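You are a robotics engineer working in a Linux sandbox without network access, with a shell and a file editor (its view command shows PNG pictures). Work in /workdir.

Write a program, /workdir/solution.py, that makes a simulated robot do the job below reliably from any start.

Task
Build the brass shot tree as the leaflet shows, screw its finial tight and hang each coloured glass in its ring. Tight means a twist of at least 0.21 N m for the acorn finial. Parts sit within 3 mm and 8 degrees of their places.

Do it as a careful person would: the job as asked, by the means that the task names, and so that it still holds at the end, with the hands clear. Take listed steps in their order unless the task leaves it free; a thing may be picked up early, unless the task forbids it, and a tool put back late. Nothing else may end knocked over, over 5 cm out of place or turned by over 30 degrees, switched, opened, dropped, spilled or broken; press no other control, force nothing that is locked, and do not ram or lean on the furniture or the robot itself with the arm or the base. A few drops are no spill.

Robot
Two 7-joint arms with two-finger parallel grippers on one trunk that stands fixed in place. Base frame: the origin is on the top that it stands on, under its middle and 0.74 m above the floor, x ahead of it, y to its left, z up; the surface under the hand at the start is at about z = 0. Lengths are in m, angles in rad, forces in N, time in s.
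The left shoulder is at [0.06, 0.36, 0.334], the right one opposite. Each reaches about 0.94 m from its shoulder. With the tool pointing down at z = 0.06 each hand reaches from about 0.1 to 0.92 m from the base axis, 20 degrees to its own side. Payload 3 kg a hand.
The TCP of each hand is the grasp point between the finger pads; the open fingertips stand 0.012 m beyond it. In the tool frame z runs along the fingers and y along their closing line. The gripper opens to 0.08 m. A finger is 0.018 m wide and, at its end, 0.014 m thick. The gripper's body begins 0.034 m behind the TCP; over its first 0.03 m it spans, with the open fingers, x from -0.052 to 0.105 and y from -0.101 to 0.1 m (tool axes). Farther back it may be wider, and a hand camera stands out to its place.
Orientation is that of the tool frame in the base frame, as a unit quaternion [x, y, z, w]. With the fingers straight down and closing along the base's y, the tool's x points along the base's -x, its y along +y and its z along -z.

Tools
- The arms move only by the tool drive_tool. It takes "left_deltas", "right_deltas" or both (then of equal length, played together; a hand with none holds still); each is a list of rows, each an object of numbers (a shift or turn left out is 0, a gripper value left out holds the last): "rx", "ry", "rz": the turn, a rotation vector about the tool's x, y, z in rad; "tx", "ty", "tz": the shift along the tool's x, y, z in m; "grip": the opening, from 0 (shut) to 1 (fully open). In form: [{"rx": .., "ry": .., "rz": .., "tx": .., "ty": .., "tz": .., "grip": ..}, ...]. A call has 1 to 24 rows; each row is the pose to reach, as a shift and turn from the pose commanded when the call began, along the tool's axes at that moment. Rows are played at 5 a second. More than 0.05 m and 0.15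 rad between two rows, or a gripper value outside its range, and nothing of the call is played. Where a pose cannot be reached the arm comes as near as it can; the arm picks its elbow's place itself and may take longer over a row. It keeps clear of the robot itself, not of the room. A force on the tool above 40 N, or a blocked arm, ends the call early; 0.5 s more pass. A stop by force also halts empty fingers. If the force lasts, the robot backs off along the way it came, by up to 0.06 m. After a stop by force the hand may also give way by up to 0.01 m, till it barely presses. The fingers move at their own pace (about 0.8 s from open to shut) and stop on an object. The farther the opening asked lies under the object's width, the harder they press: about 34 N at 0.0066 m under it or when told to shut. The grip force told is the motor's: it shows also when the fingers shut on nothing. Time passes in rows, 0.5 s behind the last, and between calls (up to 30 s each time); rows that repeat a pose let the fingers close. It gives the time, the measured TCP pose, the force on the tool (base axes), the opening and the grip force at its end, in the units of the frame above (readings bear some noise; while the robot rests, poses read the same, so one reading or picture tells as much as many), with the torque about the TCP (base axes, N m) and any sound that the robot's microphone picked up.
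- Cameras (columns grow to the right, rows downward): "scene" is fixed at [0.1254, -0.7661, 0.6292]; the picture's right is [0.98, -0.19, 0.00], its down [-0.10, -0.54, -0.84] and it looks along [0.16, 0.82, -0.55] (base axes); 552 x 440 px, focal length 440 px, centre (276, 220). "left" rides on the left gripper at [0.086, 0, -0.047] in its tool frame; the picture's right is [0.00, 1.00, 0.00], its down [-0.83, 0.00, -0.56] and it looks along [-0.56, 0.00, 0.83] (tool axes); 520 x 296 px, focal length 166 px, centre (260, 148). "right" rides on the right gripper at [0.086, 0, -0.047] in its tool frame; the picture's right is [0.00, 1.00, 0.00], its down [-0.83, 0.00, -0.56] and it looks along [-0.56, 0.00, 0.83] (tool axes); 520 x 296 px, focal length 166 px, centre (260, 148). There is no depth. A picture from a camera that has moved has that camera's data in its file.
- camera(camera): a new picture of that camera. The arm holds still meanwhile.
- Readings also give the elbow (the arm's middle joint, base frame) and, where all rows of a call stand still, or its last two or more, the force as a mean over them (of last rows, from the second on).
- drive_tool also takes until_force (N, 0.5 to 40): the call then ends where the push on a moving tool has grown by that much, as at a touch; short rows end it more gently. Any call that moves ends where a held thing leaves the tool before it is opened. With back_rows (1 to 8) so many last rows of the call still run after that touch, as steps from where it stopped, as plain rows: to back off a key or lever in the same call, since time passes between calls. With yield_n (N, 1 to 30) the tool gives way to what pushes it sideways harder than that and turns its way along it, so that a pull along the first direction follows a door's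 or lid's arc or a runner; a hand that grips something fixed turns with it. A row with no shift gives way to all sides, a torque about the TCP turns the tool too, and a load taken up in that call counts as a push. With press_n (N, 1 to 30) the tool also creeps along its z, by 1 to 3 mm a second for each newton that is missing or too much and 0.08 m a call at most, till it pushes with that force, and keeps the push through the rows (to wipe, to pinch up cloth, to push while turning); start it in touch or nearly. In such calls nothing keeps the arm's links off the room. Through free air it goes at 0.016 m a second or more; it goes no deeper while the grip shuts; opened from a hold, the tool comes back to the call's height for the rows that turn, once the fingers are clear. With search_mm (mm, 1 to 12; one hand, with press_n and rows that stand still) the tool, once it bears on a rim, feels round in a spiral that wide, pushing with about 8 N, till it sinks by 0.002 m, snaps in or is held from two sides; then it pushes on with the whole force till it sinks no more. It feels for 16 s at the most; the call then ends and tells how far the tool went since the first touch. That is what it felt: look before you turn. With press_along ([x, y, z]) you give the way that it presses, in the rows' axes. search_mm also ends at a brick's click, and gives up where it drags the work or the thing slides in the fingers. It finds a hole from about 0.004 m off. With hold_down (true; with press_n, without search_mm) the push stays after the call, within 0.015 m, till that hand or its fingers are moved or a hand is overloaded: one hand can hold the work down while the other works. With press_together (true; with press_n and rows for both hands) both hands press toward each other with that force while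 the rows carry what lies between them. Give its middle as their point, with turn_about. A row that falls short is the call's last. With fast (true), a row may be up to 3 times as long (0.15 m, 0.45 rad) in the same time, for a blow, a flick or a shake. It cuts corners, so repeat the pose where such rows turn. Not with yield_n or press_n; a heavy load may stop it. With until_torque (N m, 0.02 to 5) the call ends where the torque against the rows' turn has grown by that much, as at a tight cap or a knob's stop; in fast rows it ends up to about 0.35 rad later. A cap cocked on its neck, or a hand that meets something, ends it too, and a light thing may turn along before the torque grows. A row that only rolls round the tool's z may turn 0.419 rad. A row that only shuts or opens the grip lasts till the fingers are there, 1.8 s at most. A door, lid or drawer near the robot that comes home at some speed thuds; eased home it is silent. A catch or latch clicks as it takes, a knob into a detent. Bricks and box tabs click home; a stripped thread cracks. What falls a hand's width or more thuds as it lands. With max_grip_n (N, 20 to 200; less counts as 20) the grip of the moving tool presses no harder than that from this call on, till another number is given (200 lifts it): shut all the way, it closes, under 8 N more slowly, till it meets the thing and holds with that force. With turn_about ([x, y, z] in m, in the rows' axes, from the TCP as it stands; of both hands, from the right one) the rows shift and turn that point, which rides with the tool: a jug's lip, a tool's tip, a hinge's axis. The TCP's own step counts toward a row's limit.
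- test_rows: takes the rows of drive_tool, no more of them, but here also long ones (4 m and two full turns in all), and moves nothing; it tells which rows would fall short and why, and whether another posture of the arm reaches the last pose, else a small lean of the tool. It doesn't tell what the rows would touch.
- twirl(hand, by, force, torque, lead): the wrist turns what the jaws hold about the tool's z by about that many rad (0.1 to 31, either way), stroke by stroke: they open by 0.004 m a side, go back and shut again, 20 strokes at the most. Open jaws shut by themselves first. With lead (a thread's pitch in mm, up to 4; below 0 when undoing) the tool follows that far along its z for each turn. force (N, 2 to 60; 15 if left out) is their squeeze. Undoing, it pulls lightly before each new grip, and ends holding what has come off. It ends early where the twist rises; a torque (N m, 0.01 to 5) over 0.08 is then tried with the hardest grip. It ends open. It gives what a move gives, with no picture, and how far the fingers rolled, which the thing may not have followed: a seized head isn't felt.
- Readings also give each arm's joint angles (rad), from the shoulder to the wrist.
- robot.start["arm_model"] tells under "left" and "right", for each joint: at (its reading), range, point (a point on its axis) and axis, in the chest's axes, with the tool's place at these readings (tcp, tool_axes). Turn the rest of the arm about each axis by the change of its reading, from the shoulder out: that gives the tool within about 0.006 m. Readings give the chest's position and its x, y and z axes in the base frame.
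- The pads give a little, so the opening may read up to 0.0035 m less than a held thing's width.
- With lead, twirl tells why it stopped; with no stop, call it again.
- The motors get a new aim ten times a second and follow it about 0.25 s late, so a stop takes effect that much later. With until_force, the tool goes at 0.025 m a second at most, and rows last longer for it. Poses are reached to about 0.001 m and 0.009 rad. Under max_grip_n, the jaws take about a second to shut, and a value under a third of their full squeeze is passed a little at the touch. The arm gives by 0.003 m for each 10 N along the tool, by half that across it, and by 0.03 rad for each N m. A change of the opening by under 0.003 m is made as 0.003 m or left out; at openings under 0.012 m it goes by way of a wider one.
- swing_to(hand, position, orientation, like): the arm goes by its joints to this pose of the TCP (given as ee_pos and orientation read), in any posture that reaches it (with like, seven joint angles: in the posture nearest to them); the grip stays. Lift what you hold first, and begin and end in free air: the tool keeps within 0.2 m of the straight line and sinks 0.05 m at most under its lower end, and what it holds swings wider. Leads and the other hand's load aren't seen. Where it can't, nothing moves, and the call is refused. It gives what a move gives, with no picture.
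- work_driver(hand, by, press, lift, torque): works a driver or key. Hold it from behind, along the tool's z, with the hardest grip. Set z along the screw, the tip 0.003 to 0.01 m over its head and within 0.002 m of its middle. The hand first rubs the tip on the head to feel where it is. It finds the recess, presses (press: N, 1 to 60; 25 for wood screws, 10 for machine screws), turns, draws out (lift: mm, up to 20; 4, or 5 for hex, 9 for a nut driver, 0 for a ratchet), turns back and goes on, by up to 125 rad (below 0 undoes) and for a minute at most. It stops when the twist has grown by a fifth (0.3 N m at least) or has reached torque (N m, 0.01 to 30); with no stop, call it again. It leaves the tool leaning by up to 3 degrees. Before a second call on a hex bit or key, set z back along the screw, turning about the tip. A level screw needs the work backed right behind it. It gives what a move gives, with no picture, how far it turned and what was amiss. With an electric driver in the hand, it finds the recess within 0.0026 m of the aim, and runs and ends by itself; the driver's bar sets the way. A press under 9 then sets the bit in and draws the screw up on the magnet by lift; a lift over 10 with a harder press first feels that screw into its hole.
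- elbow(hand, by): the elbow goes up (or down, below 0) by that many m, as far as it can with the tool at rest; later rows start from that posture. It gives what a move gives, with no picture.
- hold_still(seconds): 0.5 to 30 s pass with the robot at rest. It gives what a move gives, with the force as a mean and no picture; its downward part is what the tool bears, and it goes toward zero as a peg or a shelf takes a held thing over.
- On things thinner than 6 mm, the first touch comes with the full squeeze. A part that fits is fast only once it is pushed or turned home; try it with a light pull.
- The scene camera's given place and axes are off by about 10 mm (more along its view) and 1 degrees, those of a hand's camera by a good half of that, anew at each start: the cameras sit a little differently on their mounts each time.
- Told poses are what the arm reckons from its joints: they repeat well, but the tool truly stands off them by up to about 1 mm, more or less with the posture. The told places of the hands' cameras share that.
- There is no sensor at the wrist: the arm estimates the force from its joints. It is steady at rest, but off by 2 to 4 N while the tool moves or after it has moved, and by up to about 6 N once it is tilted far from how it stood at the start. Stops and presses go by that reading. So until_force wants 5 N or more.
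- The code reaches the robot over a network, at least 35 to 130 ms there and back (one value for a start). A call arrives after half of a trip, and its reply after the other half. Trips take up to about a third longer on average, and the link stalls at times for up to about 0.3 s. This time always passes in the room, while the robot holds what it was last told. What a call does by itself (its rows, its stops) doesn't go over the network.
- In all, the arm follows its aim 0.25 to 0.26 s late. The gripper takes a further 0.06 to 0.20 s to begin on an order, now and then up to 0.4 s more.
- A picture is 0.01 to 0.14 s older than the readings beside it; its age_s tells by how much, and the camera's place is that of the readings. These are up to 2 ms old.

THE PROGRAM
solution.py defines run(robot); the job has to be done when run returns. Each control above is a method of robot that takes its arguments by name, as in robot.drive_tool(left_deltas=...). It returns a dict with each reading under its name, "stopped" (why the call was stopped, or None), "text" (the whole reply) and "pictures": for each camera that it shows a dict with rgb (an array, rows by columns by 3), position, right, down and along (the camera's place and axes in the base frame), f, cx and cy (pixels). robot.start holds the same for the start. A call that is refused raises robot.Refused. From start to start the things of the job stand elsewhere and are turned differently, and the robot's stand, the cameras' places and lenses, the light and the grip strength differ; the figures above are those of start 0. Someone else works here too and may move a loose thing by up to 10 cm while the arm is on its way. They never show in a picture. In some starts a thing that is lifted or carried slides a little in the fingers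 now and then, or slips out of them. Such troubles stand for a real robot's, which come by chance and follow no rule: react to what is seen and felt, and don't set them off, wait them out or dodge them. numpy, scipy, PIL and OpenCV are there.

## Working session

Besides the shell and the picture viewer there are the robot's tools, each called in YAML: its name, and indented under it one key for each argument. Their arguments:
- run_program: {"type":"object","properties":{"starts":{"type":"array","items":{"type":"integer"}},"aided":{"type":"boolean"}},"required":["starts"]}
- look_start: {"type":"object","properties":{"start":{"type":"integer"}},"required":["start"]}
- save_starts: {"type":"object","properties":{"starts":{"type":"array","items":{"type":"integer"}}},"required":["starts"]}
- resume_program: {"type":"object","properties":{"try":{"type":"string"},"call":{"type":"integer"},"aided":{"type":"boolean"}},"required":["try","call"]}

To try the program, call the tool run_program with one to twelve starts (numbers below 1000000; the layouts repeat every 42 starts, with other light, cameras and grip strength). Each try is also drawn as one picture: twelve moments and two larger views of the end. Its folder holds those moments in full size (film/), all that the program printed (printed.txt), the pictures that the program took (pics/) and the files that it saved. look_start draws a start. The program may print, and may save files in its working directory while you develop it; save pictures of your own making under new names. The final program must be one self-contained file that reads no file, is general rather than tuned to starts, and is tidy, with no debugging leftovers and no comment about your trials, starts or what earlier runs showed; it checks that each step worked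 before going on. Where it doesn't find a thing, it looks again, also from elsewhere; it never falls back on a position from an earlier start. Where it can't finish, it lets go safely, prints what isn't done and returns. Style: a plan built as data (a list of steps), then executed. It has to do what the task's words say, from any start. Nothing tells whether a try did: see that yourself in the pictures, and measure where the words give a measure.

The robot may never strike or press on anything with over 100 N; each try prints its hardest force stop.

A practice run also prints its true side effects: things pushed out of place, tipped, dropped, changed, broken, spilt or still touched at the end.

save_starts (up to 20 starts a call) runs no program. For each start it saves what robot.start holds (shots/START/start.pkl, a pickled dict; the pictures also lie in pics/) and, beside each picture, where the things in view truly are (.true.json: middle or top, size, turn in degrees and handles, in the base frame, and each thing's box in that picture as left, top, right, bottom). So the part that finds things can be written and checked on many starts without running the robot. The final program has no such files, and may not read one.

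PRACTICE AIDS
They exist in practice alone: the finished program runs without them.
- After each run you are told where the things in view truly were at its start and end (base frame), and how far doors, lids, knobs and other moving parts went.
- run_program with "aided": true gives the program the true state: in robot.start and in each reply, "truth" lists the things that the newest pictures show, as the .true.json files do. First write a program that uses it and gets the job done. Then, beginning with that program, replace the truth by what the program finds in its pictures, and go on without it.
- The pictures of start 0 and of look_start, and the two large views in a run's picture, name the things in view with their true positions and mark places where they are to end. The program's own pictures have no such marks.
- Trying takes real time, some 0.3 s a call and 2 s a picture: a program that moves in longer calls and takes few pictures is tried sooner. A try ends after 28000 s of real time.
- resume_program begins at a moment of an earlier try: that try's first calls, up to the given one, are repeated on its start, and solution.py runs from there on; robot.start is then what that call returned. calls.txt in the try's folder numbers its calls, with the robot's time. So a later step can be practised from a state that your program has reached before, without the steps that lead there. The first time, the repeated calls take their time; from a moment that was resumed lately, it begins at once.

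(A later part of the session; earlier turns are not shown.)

```bash
cd /workdir/dev; cat mock.py; cat src/d_plan.py
```

```text
# kinematic mock of the robot and stub eyes: tests the job layer on all layouts
import sys,time,pickle,glob,json,traceback
exec(''.join(open(f).read() for f in sorted(glob.glob('/workdir/dev/src/*.py')))); exec(open('/workdir/dev/x_truth.py').read())
sys.path.insert(0,'/workdir/dev'); import util
class Mock:
    class Refused(Exception): pass
    def __init__(s,n):
        s.start=util.load(n); s.r={k:v for k,v in s.start.items() if k not in('pictures','truth')}; s.ch={h:Chain(s.start['arm_model'][h],np.array(s.start['chest position'])) for h in HANDS}; s.calls=0; s.pics=0; s.job=None; s.notes=[]
    def pose(s,h): return Pose(np.array(s.r[h+'_ee_pos']),Rotation.from_quat(s.r[h+'_orientation']).as_matrix())
    def put(s,h,P,q):
        q2,ok=s.ch[h].follow(np.array(q)[None],P.p[None],P.R[None],8)
        if not ok[0]: s.notes.append('unreached'); p,R,_=s.ch[h].forward(q2); P=Pose(p[0],R[0])
        s.r[h+'_ee_pos']=P.p.tolist(); s.r[h+'_orientation']=Rotation.from_matrix(P.R).as_quat().tolist(); s.r[h+'_joint angles']=q2[0].tolist()
    def reply(s,stopped=None): s.calls+=1; return dict(s.r,stopped=stopped,text='')
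    def drive_tool(s,**k):
        for h in HANDS:
            P=s.pose(h); last=Pose(np.zeros(3))
            rows=k.get(h+'_deltas',[]); assert len(rows)<=24
            for r in rows:
                d=Pose(np.array([r['tx'],r['ty'],r['tz']]),turn([r['rx'],r['ry'],r['rz']])); assert np.linalg.norm(d.p-last.p)<=0.05; last=d
                s.put(h,P@d,s.r[h+'_joint angles']); H=s.job.bench.hands[HANDS.index(h)]
                if H.thing and H.thing.kind=='finial':
                    f=(P@d@H.grip).p; off=apart(f,s.job.bench.stand.pose.p); floor=STUD_TOP if off>0.003 else 0.2115
                    if off<0.02 and f[2]<floor: s.put(h,(P@d).shifted((floor-f[2])*UP),s.r[h+'_joint angles']); return s.reply('force')
                if 'grip' in r:
                    g=r['grip']*0.08
                    if g==0:
                        t=min(s.job.bench.things,key=lambda t:np.linalg.norm(t.middle-P.p)); g=np.ptp(span(t,P.inverse()@t.pose)); s.notes.append(h[0].upper()+':'+t.kind.split()[0][:3]+('%+d'%np.degrees(np.arctan2(-P.R[2,0],-P.R[2,2])) if P.R[2,2]>-0.999 else ''))
                    s.r[h+'_finger_gap']=g
        return s.reply()
    def swing_to(s,hand,position,orientation,like): s.put(hand,Pose(np.array(position),Rotation.from_quat(orientation).as_matrix()),like); return s.reply()
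    def test_rows(s,**k): return dict(stopped=None,text='every row is in reach')
    def twirl(s,**k): return s.reply('the twist at the wrist rose to the torque asked for')
class V: pass
class StubEyes(Eyes):
    def look(s,hand): v=V(); v.hand=hand; hand.robot.pics+=1; return v
    def survey(s,stray):
        b=s.bench; s.tour(); T=s.T; C=[]; L=[]
        b.things=[from_truth(t,s.dir) for t in T if t['name'] in NAMES]; b.stand=[t for t in b.things if t.kind=='stand'][0]; b.stand.placed=True
        for k in set(PARTS):
            for _ in range(PARTS.count(k)-sum(t.kind==k for t in b.things)): b.hands[0].robot.notes.append('(no '+k+')'); b.things.append(Thing(k,standing(max(raster([[0.2,-0.3],[0.45,0.4]],0.02).reshape(-1,3),key=lambda p:min(apart(t.balls(),p).min() for t in b.things)))))
        for t in T:
            if 'leaflet' in t['name']: L.append(leaflet_balls(standing([t['centre'][0]-0.0965,t['centre'][1]],wrap(rad(t['yaw']+90),np.pi)))); b.wall=t['centre'][0]+0.11 if 'tree' in t['name'] else b.wall
            elif t['name'] not in NAMES and max(t['size'][:2])<0.1 and t['foot_top_z'][1]>0.035:
                r=max(t['size'][:2])/2+0.008; top=max(0.08,t['foot_top_z'][1]+0.01)
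                C+=[padded(circle(rr,z,step=0.012)+at_height(t['centre'],0),0.008) for rr,z in [(r,z) for z in np.arange(top,0,-0.012)]+[(r/2,top)]]
        b.leaflets=np.concatenate(L or [np.zeros((0,4))]); b.clutter=np.concatenate(C) if C else np.zeros((0,4)); s.look_at_post()
        P=np.concatenate([t.balls() for t in b.things]); b.spots=raster([[0.05,P[:,1].min()+0.01],[0.55,P[:,1].max()]],0.02).reshape(-1,3)
    def confirm(s,thing,*a,**k): thing.lost=False; return True
    def check_neighbours(s,*a): pass
    def check_grip(s,v): return True
    def sight(s,step,v): return step.place(s.bench.things)
def trial(n,direction=None):
    m=Mock(n); job=m.job=Job(m); e=job.eyes=StubEyes(job.bench); e.T=util.truth(n); e.dir=np.random.default_rng(n+SEED).uniform(0,6.28) if direction is None else direction; t0=time.time(); TT=[]
    try:
        for step in PLAN: t1=time.time(); job.carry_out(step); TT.append(time.time()-t1)
        job.let_go(); res='ok'
    except Trouble as t: res='FAIL '+str(t)
    print(n,res,'calls',m.calls,'pics',m.pics,'cpu %.0f (lay %.0f)'%(time.time()-t0,TT[1]),*m.notes,flush=True); return job
SEED=int(sys.argv[2]) if len(sys.argv)>2 else 0; TRIES=4
if __name__=='__main__':
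    for n in eval(sys.argv[1]): trial(n)


# ------------------------------------------------------- clearance and reach

SAFE_Z = 0.35          # the TCP swings at this height, over all that stands about
TIGHT, ROOMY = 0.005, 0.025
GIVE = 0.003           # of the clearance, where there is no other way
HAND_BOXES = [         # tool frame, lowest and highest corner
    [(-0.024, -0.104, -0.06), (0.024, 0.104, -0.034)], [(-0.033, -0.104, -0.12), (0.033, 0.104, -0.06)],
    [(-0.053, -0.022, -0.09), (0., 0.022, -0.043)], [(0.07, -0.018, -0.085), (0.107, 0.018, -0.045)],
    [(0., -0.012, -0.11), (0.09, 0.012, -0.07)], [(-0.045, -0.045, -0.17), (0.045, 0.045, -0.1)],
    [(0., 0., -0.15), (0.075, 0.08, -0.105)]]


def hand_boxes(gap):
    """With no gap given, the fingers are left out."""
    if gap is None:
        return np.array(HAND_BOXES, np.float32)
    fingers = [[(-0.009, -gap / 2 - 0.015, -0.012), (0.009, gap / 2 + 0.015, 0.012)],
               [(-0.011, -gap / 2 - 0.027, -0.034), (0.011, gap / 2 + 0.027, -0.008)]]
    return np.array(fingers + HAND_BOXES, np.float32)


@dataclass
class Space:
    """What a hand has to keep clear of: balls, the table and the wall ahead."""
    balls: np.ndarray
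    wall: float

    def around(self, points, distance):
        low, high = points.min(0) - distance, points.max(0) + distance
        centre, radius = self.balls[:, :3], self.balls[:, 3:]
        return self.balls[((centre + radius > low) & (centre - radius < high)).all(1)].astype(np.float32)

    def hand_room(self, p, R, gap):
        """Clearance of the hand in each pose; the fingertips may come down to the table."""
        corners = np.array([c for box in hand_boxes(gap)[1:] for c in product(*box.T)])
        corners = corners @ R.transpose(0, 2, 1) + p[:, None]
        return np.min([corners[..., 2].min(1), self.wall - corners[..., 0].max(1), self.ball_room(p, R, gap)], 0)

    def ball_room(self, p, R, gap):
        """The same from the balls alone."""
        boxes, room = hand_boxes(gap), np.full(len(p), ROOMY)
        balls = self.around(p - 0.07 * R[:, :, 2], 0.16)
        for start in range(0, len(p) if len(balls) else 0, 256):
            chunk = slice(start, start + 256)
            local = ((balls[:, :3] - p[chunk, None]) @ R[chunk]).astype(np.float32)
            margin = balls[:, 3:] + ROOMY
            pose, ball = np.nonzero(((local + margin > boxes[:, 0].min(0)) & (local - margin < boxes[:, 1].max(0))).all(2))
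            near = local[pose, ball][:, None]
            outside = np.maximum(np.maximum(boxes[:, 0] - near, near - boxes[:, 1]), 0)
            np.minimum.at(room, pose + start, np.sqrt((outside ** 2).sum(2).min(1)) - balls[ball, 3])
        return room

    def load_room(self, p, R, load):
        """Clearance of a held thing, given as points in the tool frame."""
        points = load @ R.transpose(0, 2, 1) + p[:, None]
        balls = self.around(points.reshape(-1, 3), ROOMY)
        room = np.full(len(p), ROOMY)
        for radius in np.unique(balls[:, 3]):
            distance = cKDTree(balls[balls[:, 3] == radius, :3]).query(points, distance_upper_bound=radius + ROOMY)[0]
            room = np.minimum(room, distance.min(1) - radius)
        return room

    def arm_room(self, chain, q):
        centre, radius = chain.balls(q)[:, chain.SHOULDER_BALLS:], chain.radius[chain.SHOULDER_BALLS:]
        room = np.minimum(centre[..., 2] - radius, self.wall - centre[..., 0] - radius).min(1).clip(None, ROOMY)
        for size in np.unique(self.balls[:, 3]):
            tree = cKDTree(self.balls[self.balls[:, 3] == size, :3])
            distance = tree.query(centre, distance_upper_bound=size + radius.max() + ROOMY)[0]
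            room = np.minimum(room, (distance - radius).min(1) - size)
        return room


@dataclass
class Way:
    """A hand's way between the swinging height and a goal, given from the goal outward."""
    goal: Pose
    cost: float = 0.
    gap: float = 0.08              # between the fingers
    out: tuple = ()                # corners on the way out, as shifts from the goal
    drift: float = 0.              # how far ahead it goes as it rises to the swinging height
    load: np.ndarray = None        # points of a held thing, in the tool frame
    note: object = None
    hand: object = None
    posture: np.ndarray = None     # at the entry

    def corners(self):
        poses = [self.goal] + [self.goal.shifted(shift) for shift in self.out]
        top = max(SAFE_Z, poses[-1].p[2] + 0.01)
        over = poses[-1].at_height(min(top, poses[-1].p[2] + 0.07))
        return poses + [over, over.at_height(top).shifted([self.drift, 0., 0.])]

    def samples(self, n=12):
        corners = np.array([pose.p for pose in self.corners()])
        length = np.r_[0, np.cumsum(np.linalg.norm(np.diff(corners, axis=0), axis=1))]
        return np.stack([np.interp(np.linspace(0, 1, n) ** 1.4 * length[-1], length, c) for c in corners.T], 1)


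def crowding(room):
    return np.where(room < TIGHT, np.inf, 12 * (1 - room / ROOMY) ** 2)


def clear_ways(ways, space):
    """Those ways on which the hand touches nothing, with the cost of a tight squeeze added."""
    clear = []
    for gap in {way.gap for way in ways}:
        alike = [way for way in ways if way.gap == gap]
        room = space.hand_room(np.array([w.goal.p for w in alike]), np.array([w.goal.R for w in alike]), gap)
        for way in compress(alike, room >= TIGHT):
            p = way.samples()
            cost = crowding(space.hand_room(p, np.tile(way.goal.R, (len(p), 1, 1)), gap).min())
            clear += [replace(way, cost=way.cost + cost)] if cost < np.inf else []
    return clear


def reachable_ways(ways, hand, space):
    """Those ways that the arm can follow, each with its best posture and the cost of that added."""
    if not ways:
        return []
    chain = hand.chain
    p, R = np.array([way.samples() for way in ways]), np.array([way.goal.R for way in ways])
    q = chain.seeds(p[:, 0], R).reshape(-1, 7)
    index = np.repeat(np.arange(len(ways)), len(q) // len(ways))
    room = Space(hand.bounds, np.inf).ball_room(p.reshape(-1, 3), np.repeat(R, p.shape[1], 0), 0.08)
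    cost, doubt = np.zeros(len(q)), crowding(room.reshape(len(ways), -1).min(1))
    space = Space(np.concatenate([space.balls, hand.bounds]), space.wall)
    for snag in hand.snags:
        near = np.linalg.norm(p - snag.p, axis=2).min(1) < 0.05
        doubt += 40 * near / (1 + (np.linalg.norm(rotvec(R @ snag.R.T), axis=1) / rad(20)) ** 2)
    for k in range(p.shape[1]):
        q, reached = chain.follow(q, p[index, k], R[index], *((3, 1e-4) if k else (22, 2e-3)))
        cost = np.maximum(cost, chain.strain(q) + crowding(space.arm_room(chain, q) - 0.004))
        keep = reached & (cost < 60) & (doubt[index] < np.inf)
        q, index, cost = q[keep], index[keep], cost[keep]
        if not len(q):
            return []
    cost += doubt[index]
    best = [np.where(index == i, cost, np.inf).argmin() for i in np.unique(index)]
    return [replace(ways[index[k]], cost=ways[index[k]].cost + cost[k], hand=hand, posture=q[k]) for k in best]


def load_fits(way, space):
    """Whether a held thing keeps clear of all that it doesn't already lie against at the goal."""
    if way.load is None or not len(way.load):
        return True
    p = way.samples(60)
    against = cKDTree(way.goal.carry(way.load)).query(space.balls[:, :3])[0] < space.balls[:, 3] + 0.007
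    rest = Space(space.balls[~against], space.wall)
    return rest.load_room(p, np.repeat(way.goal.R[None], len(p), 0), way.load).min() > 0.004


def best_ways(ways, hands, space, batch=48):
    """Yields the ways that work, roughly the cheapest first."""
    ways = sorted(ways, key=lambda way: way.cost)
    found = []
    for start in range(0, len(ways), batch):
        clear = clear_ways(ways[start:start + batch], space)
        for hand in hands:
            found += reachable_ways(clear, hand, space)
        found.sort(key=lambda way: way.cost)
        bound = ways[start + batch].cost + 3 if start + batch < len(ways) else np.inf
        while found and found[0].cost <= bound:
            way = found.pop(0)
            if load_fits(way, space):
                yield way


def joint_path(postures, step):
    """Postures on the straight ways between some, the first left out."""
    return np.concatenate([np.linspace(a, b, int(np.abs(b - a)[:6].max() / step + abs(b - a)[6] / step / 3) + 2)[1:]
                           for a, b in zip(postures, postures[1:])])


def routes(hand, goal, space):
    """Yields lists of postures over which an arm swings clear of everything, the shorter first."""
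    chain, start = hand.chain, hand.read('joint angles')

    def room(q):
        p, R, _ = chain.forward(q)
        free = np.minimum(space.hand_room(p, R, hand.gap), space.arm_room(chain, q))
        if hand.thing:
            free = np.minimum(free, space.load_room(p, R, hand.grip.carry(hand.thing.skin)) - 0.002)
        return free.min()

    needed = min(0.02, room(np.array([start, goal])) - 0.002)
    scatter = np.random.default_rng(0).normal(size=(240, 7)) * np.linspace(0.1, 0.7, 240)[:, None]
    vias = np.clip((start + goal) / 2 + scatter * [1, 1, 1, 1, 1, 1, 2], chain.low + 0.15, chain.high - 0.15)
    options = [[start, goal]] + [[start, via, goal] for via in vias[chain.forward(vias)[0][:, 2] > SAFE_Z]]
    for postures in options:
        if room(np.array(postures)) >= needed and room(joint_path(postures, 0.06)) >= needed:
            yield joint_path(postures, 1.3)
```

```bash
cd /workdir/dev; cat src/a_head.py src/b_chain.py src/c_things.py src/g_grasp.py
```

```text
"""Builds the brass shot tree, tightens its finial and hangs the six glasses."""
import re
from contextlib import suppress
from dataclasses import dataclass, field, replace
from functools import cached_property, lru_cache, partial
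from itertools import compress, islice, product

import cv2
import numpy as np
from scipy import ndimage
from scipy.optimize import least_squares
from scipy.spatial import cKDTree
from scipy.spatial.transform import Rotation

HANDS = ('left', 'right')
UP = np.array([0., 0., 1.])
rad = np.radians


class Trouble(Exception):
    """A step did not go as planned."""


class FellShort(Trouble):
    """An arm could not reach a pose."""


class Refusal(Trouble):
    """The robot would not carry out a call."""


# ------------------------------------------------------------------ geometry

def turn(vector):
    return Rotation.from_rotvec(vector).as_matrix()


def rotvec(matrix):
    return Rotation.from_matrix(matrix).as_rotvec()


def heading(angle):
    return np.stack([np.cos(angle), np.sin(angle), 0. * angle], -1)


def bearing(vector):
    return np.arctan2(vector[..., 1], vector[..., 0])


def unit(vector):
    return vector / np.linalg.norm(vector, axis=-1, keepdims=True)


def wrap(angle, period=2 * np.pi):
    return (angle + period / 2) % period - period / 2


def at_height(point, z):
    return np.array([point[0], point[1], z])


def apart(a, b):
    """Level distance between points."""
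    return np.linalg.norm((np.asarray(a)[..., :2] - np.asarray(b)[..., :2]), axis=-1)


def tool_axes(yaw, tilt=0.):
    """Fingers down, swung by tilt about their closing line; over 0 the camera is underneath."""
    c, s, ct, st = np.cos(yaw), np.sin(yaw), np.cos(tilt), np.sin(tilt)
    return np.array([[-c * ct, -s, c * st], [-s * ct, c, s * st], [-st, 0., -ct]])


@dataclass
class Pose:
    p: np.ndarray
    R: np.ndarray = field(default_factory=lambda: np.eye(3))

    def __matmul__(self, other):
        return Pose(self.p + self.R @ other.p, self.R @ other.R)

    def inverse(self):
        return Pose(-self.R.T @ self.p, self.R.T)

    def carry(self, points):
        return points @ self.R.T + self.p

    def local(self, points):
        return (points - self.p) @ self.R

    def shifted(self, by):
        return Pose(self.p + by, self.R)

    def at_height(self, z):
        return Pose(at_height(self.p, z), self.R)

    def toward(self, other, step, angle):
        """Poses on the straight way to another one, that one included."""
        swing = rotvec(self.R.T @ other.R)
        n = int(max(np.linalg.norm(other.p - self.p) / step, np.linalg.norm(swing) / angle)) + 1
        return [Pose(self.p + (other.p - self.p) * k / n, self.R @ turn(swing * k / n))
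                for k in range(1, n + 1)]


# ---------------------------------------------------------------- kinematics

class Chain:
    """One arm's kinematics and bulk, for many postures at once."""

    REST = np.array([0., -0.2, 0., 2.2, 0., 1.2, -0.7])
    WEIGHT = np.array([0.2, 0.3, 0.6, 0.3, 0.4, 0.3, 0.08])
    SHOULDER_BALLS = 8

    def __init__(self, model, chest):
        self.at = np.array(model['at'])
        self.low, self.high = np.array(model['range']).T
        self.point = np.array(model['point']) + chest
        self.axis = unit(np.array(model['axis']))
        self.tool = Pose(np.array(model['tcp']) + chest, turn(rotvec(np.array(model['tool_axes']).T)))
        self.cross = np.array([np.cross(np.eye(3), a) for a in self.axis])
        self.shoulder, _, upper, elbow, wrist, _, flange = self.point
        along = self.axis[4] * np.sign(self.axis[4] @ (wrist - elbow))
        z = self.tool.R[:, 2]
        head = flange - 0.107 * z
        side = unit(np.cross(z, head - wrist)) * np.sign(self.shoulder[1])    # the arms mirror each other
        housing = [(-0.075, 0.), (-0.04, 0.), (0., 0.), (0.04, 0.), (0.075, 0.), (-0.035, -0.07), (0.035, -0.07)]
        bulk = [*((0, self.shoulder + out * self.axis[1] + up * UP, 0.058) for out, up in housing),
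                (1, (self.shoulder + upper) / 2, 0.065), (2, upper, 0.065),
                (2, elbow + 0.055 * self.axis[3], 0.062), (3, elbow - 0.055 * self.axis[3], 0.062),
                (3, wrist - 0.31 * along, 0.064), (4, wrist - 0.24 * along, 0.066),
                (4, wrist - 0.18 * along + 0.05 * side, 0.06), (4, wrist - 0.11 * along + 0.085 * side, 0.044),
                (4, wrist - 0.055 * along + 0.085 * side, 0.046), (4, wrist + 0.085 * side, 0.056),
                (4, wrist + 0.035 * side, 0.056), (5, wrist, 0.054), (5, (wrist + head) / 2, 0.054),
                (5, head, 0.052), (5, head - 0.045 * z, 0.05), (5, head + 0.04 * z, 0.048)]
        self.link, self.centre, self.radius = (np.array(column) for column in zip(*bulk))

    def links(self, q):
        R, t, frames = np.eye(3), np.zeros((len(q), 3)), []
        for angle, K, point in zip((q - self.at).T[:, :, None, None], self.cross, self.point):
            turned = R @ (np.eye(3) + np.sin(angle) * K + (1 - np.cos(angle)) * (K @ K))
            R, t = turned, t + (R - turned) @ point
            frames.append((R, t))
        return tuple(np.stack(column, 1) for column in zip(*frames))

    def forward(self, q):
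        """TCP, tool axes and Jacobian."""
        R, t = self.links(q)
        tcp = R[:, 6] @ self.tool.p + t[:, 6]
        axis = np.einsum('njab,jb->nja', R, self.axis)
        point = np.einsum('njab,jb->nja', R, self.point) + t
        jacobian = np.concatenate([np.cross(axis, tcp[:, None] - point), axis], 2)
        return tcp, R[:, 6] @ self.tool.R, jacobian.transpose(0, 2, 1)

    def balls(self, q):
        R, t = self.links(q)
        return np.einsum('njab,jb->nja', R[:, self.link], self.centre) + t[:, self.link]

    def bulk(self, posture):
        return np.column_stack([self.balls(posture[None])[0], self.radius])

    def follow(self, q, p, R, rounds=3, damping=1e-4):
        """Moves the joints as little as possible toward poses; tells which were reached."""
        for k in range(rounds + 1):
            tcp, axes, J = self.forward(q)
            error = np.concatenate([p - tcp, rotvec(R @ axes.transpose(0, 2, 1))], 1)
            if k < rounds:
                Jt = J.transpose(0, 2, 1)
                step = (Jt @ np.linalg.solve(J @ Jt + damping * np.eye(6), error[..., None]))[..., 0]
                step /= np.maximum(1, np.abs(step).max(1, keepdims=True) / 0.5)
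                q = np.clip(q + step, self.low, self.high)
        return q, np.abs(error).max(1) < 2e-3

    def seeds(self, p, R):
        """Eight postures for each pose from which to solve."""
        azimuth = bearing(p - self.shoulder)
        sense = self.axis[0, 2]
        roll = sense * wrap(azimuth - bearing(R[:, :, 1]) + np.pi / 2)
        q = np.tile(self.REST, (len(p), 8, 1))
        q[:, :, 2] = [0, 0, 0.5, -0.5, 1., -1., 0.3, -0.3]
        q[:, :, 4] = [0, 0, 0, 0, 0, 0, 1.3, -1.3]
        q[:, :, 0] = sense * azimuth[:, None] - 0.9 * q[:, :, 2]
        q[:, :, 6] = self.REST[6] + wrap(roll - self.REST[6])[:, None]
        q[:, 1, 6] = 2 * self.REST[6] - q[:, 1, 6]
        return np.clip(q, self.low + 0.1, self.high - 0.1)

    def strain(self, q):
        """How awkward postures are."""
        margin = np.minimum(q - self.low, self.high - q).min(-1)
        return (q - self.REST) ** 2 @ self.WEIGHT + 40 * np.maximum(0.22 - margin, 0) + 99 * (margin < 0.04)


# -------------------------------------------------------------------- things

REACH = {'long arm': 0.1265, 'medium arm': 0.0975, 'short arm': 0.0685}    # hub to a ring's middle
COLOURS = ('green glass', 'orange glass', 'blue glass')
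RING_OUT, RING_IN, BAR_HALF, PLATE = 0.0246, 0.0198, 0.004, 0.004
DISC_RADIUS, DISC_TOP, COLLAR_TOP, HEX_TOP, STUD_FOOT, STUD_TOP = 0.075, 0.014, 0.058, 0.1985, 0.2025, 0.216
HEX_CORNER, STUD_RADIUS = 0.0063, 0.0035
GLASS_STEP = 0.035                                                          # its foot hangs so far under a ring's top
PROFILES = {                                                                # (radius, height) of what is round
    'hub': [(0.0139, 0.), (0.0137, 0.0178)],
    'sleeve': [(0.0098, 0.), (0.0098, 0.046)],
    'glass': [(0.0156, 0.0005), (0.0182, 0.028), (0.022, 0.0325), (0.0237, 0.058)],
    'finial': [(0.0138, 0.), (0.0139, 0.016), (0.008, 0.019), (0.0105, 0.024), (0.011, 0.028),
               (0.0095, 0.034), (0.006, 0.039), (0.001, 0.041)],
    'stand': [(DISC_RADIUS, 0.), (DISC_RADIUS, DISC_TOP), (0.013, DISC_TOP + 1e-4), (0.013, COLLAR_TOP),
              (0.0055, COLLAR_TOP + 1e-4), (0.0055, HEX_TOP), (STUD_RADIUS, STUD_FOOT), (STUD_RADIUS, STUD_TOP)]}
REST_TILTS = {'hub': rad([0]), 'finial': rad([0, 102]), 'sleeve': rad([0, 90]), 'glass': rad([0, 79, 180])}


def circle(radius, z=0., x=0., step=0.008):
    n = max(6, int(2 * np.pi * radius / step))
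    return radius * heading(np.arange(n) * 2 * np.pi / n) + [x, 0., z]


def segment(a, b, step=0.008):
    return np.linspace(a, b, int(np.linalg.norm(np.subtract(b, a)) / step) + 2)


def padded(points, radius):
    """Points as balls: rows of x, y, z and radius."""
    return np.column_stack([points, np.full(len(points), radius)])


@dataclass(eq=False)
class Thing:
    """Its frame lies in the middle of its underside, z along its axis, x along an arm's bar."""
    kind: str
    pose: Pose
    placed: bool = False           # part of the tree
    lost: bool = False             # last seen at its pose, but no longer there

    @property
    def shape(self):
        return 'hub' if self.kind in REACH else 'glass' if self.kind in COLOURS else self.kind

    @property
    def profile(self):
        return np.array(PROFILES[self.shape])

    @property
    def height(self):
        return self.profile[-1, 1]

    @property
    def middle(self):
        return self.pose.p + self.pose.R[:, 2] * self.height / 2

    @property
    def yaw(self):
        return bearing(self.pose.R[:, 0])

    @property
    def upright(self):
        return bool(self.pose.R[2, 2] > 0.9)

    @property
    def upside_down(self):
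        return bool(self.pose.R[2, 2] < -0.9)

    @property
    def lying(self):
        return not self.upright and not self.upside_down

    @property
    def loose(self):
        return not self.placed and not self.lost

    def radius_at(self, z):
        return np.interp(z, self.profile[:, 1], self.profile[:, 0])

    @property
    def skin(self):
        return skin_of(self.kind)

    def balls(self):
        return padded(self.pose.carry(self.skin), 0.001)


@lru_cache(None)
def skin_of(kind):
    """Points all over a thing, in its own frame."""
    thing = Thing(kind, None)
    levels = np.linspace(0, thing.height, int(thing.height / 0.012) + 2)
    points = [circle(thing.radius_at(z), z, step=0.01) for z in levels]
    if kind in REACH:
        reach = REACH[kind]
        points += [circle(RING_OUT, PLATE / 2, side * reach) for side in (1, -1)]
        points += [segment([RING_OUT - reach, y, PLATE / 2], [reach - RING_OUT, y, PLATE / 2], 0.012)
                   for y in (BAR_HALF, -BAR_HALF)]
    if kind == 'stand':
        points += [circle(r, DISC_TOP, step=0.012) for r in (0.035, 0.055, DISC_RADIUS)]
    return np.concatenate(points)


def standing(point, yaw=0., z=0.):
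    return Pose(at_height(point, z), turn(UP * yaw))


def resting(thing, point, tilt):
    """A round thing that touches the table, with its middle over a point and its axis tilted toward x."""
    radius, z = thing.profile.T
    R = turn([0, tilt, 0])
    foot = at_height(point, 0.) - R[:, 2] * thing.height / 2
    return Pose(at_height(foot, (radius * abs(R[2, 0]) - z * R[2, 2]).max()), R)


def trunk_balls(shoulders):
    """The robot's own fixed parts: the pole with its foot and plate, and the arms' feet."""
    parts = [padded(segment([0., 0., 0.1], [-0.19, 0., 0.9], 0.02), 0.022),
             np.array([[0., 0., 0., 0.056], [0., 0., 0.025, 0.047], [0., 0., 0.05, 0.047]])]
    parts += [padded(segment([-0.11, y, 0.083], [0.066, y, 0.083], 0.014), 0.015) for y in (-0.016, 0., 0.016)]
    for shoulder in shoulders:
        parts += [padded(segment(at_height(shoulder, 0.), at_height(shoulder, 0.1), 0.04), 0.085),
                  padded(segment(at_height(shoulder, 0.15), shoulder, 0.04), 0.07)]
        parts += [padded(np.array([at_height(shoulder, 0.02) + [x, y, 0.] for x in (-0.1, -0.05, 0.)]), 0.065)
                  for y in (-0.04, 0.04)]
    return np.concatenate(parts)


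# ---------------------------------------------------------- grasps and places

TILTS = rad([0, -12, 12, -24, 24, -36, 36, -48, -62])
YAWS = rad(np.arange(0, 360, 15))


def tip_depth(tilt):
    """How far the fingertips reach under the TCP."""
    return 0.012 * abs(np.cos(tilt)) + 0.009 * abs(np.sin(tilt))


def span(thing, grip):
    """From where to where a thing's round body reaches along the closing line."""
    radius, z = thing.profile.T
    centre, side = grip.p[1] + z * grip.R[1, 2], radius * np.hypot(*grip.R[1, :2])
    return np.array([(centre - side).min(), (centre + side).max()])


def opening(thing, grip):
    return min(0.08, 0.002 * np.round((np.ptp(span(thing, grip)) + 0.018) / 0.002))


def askew(grip):
    return abs(grip.R[1, 2]) > 0.2


def grip_on(thing, tool):
    """A thing's pose in the tool frame, once the fingers have brought it midway between them."""
    grip = tool.inverse() @ thing.pose
    if askew(grip):
        return grip.shifted([0., -span(thing, grip).mean(), 0.])
    axis = grip.R[:, 2]
    square = turn(np.cross(axis, unit(axis * [1, 0, 1])))
    pivot = grip.p - axis * (axis @ grip.p)
    return Pose(pivot * [1, 0, 1] + square @ (grip.p - pivot), square @ grip.R)


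def holds_standing(thing):
    """Yields tool poses on a standing thing, each with its cost and a name for the grip that it gives."""
    for tilt, yaw in product(TILTS, YAWS):
        if thing.kind in REACH:
            skew = abs(wrap(yaw, np.pi))
            astride = skew < rad(35)
            z = tip_depth(tilt) + (0.003 if astride else 0.0065)
            cost = 16 * tilt ** 2 + 2 * (not astride) + 3 * (skew < rad(20))
            yield Pose(thing.pose.p + z * UP, tool_axes(thing.yaw + yaw, tilt)), cost, (tilt, yaw)
        else:
            z = {'sleeve': 0.043, 'glass': 0.049, 'finial': 0.015}[thing.shape]
            yield Pose(thing.middle + (z - thing.height / 2) * UP, tool_axes(yaw, tilt)), 8 * tilt ** 2, tilt


def holds_lying(thing, rough):
    """The same on a lying thing; rough holds lie askew to its axis and only serve to move it."""
    axis, ground = thing.pose.R[:, 2], thing.balls()[:, 2].min().clip(0)
    waist = {'sleeve': 0.023, 'glass': 0.046, 'finial': 0.011}[thing.shape]
    for yaw in YAWS if rough else YAWS[::12]:
        skew = abs(wrap(yaw, np.pi))
        point = thing.pose.p + axis * np.interp(skew, rad([25, 60]), [waist, thing.height / 2])
        for tilt in TILTS[:5] if skew > 0.1 else rad(np.arange(-60, 30, 6)):
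            z = max(point[2], ground + tip_depth(tilt) + 0.002)
            cost = 2 * tilt ** 2 + 6 * abs(np.sin(2 * skew)) + 2 * skew
            yield Pose(at_height(point, z), tool_axes(bearing(axis) + yaw, tilt)), cost, (tilt, yaw)


def grasps(thing, rough=False):
    """Ways to take a thing: straight up, or first away to the side on which the hand leans."""
    ways = []
    for goal, cost, name in holds_lying(thing, rough) if thing.lying else holds_standing(thing):
        grip, lean = grip_on(thing, goal), -at_height(goal.R[:, 2], 0.)
        way = Way(goal, cost, opening(thing, grip), load=grip.carry(thing.skin), note=name)
        ways.append(way)
        if np.linalg.norm(lean) > 0.3:
            ways += [replace(way, cost=cost + 8, out=(z * UP, z * UP + 0.08 * unit(lean))) for z in (0.022, 0.006)]
    near_robot = thing.middle[0] < 0.22
    return ways + [replace(way, cost=way.cost + 2, drift=0.1) for way in ways if near_robot]


def way_down(thing, grip, pose, cost, skin):
    """The way that puts a held thing in a pose."""
    return Way(pose @ grip.inverse(), cost, opening(thing, grip), load=grip.carry(skin), note=pose)


def spun(pose, angles):
    """A pose turned about the upright through its origin."""
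    return [Pose(pose.p, turn(UP * angle) @ pose.R) for angle in angles]
```

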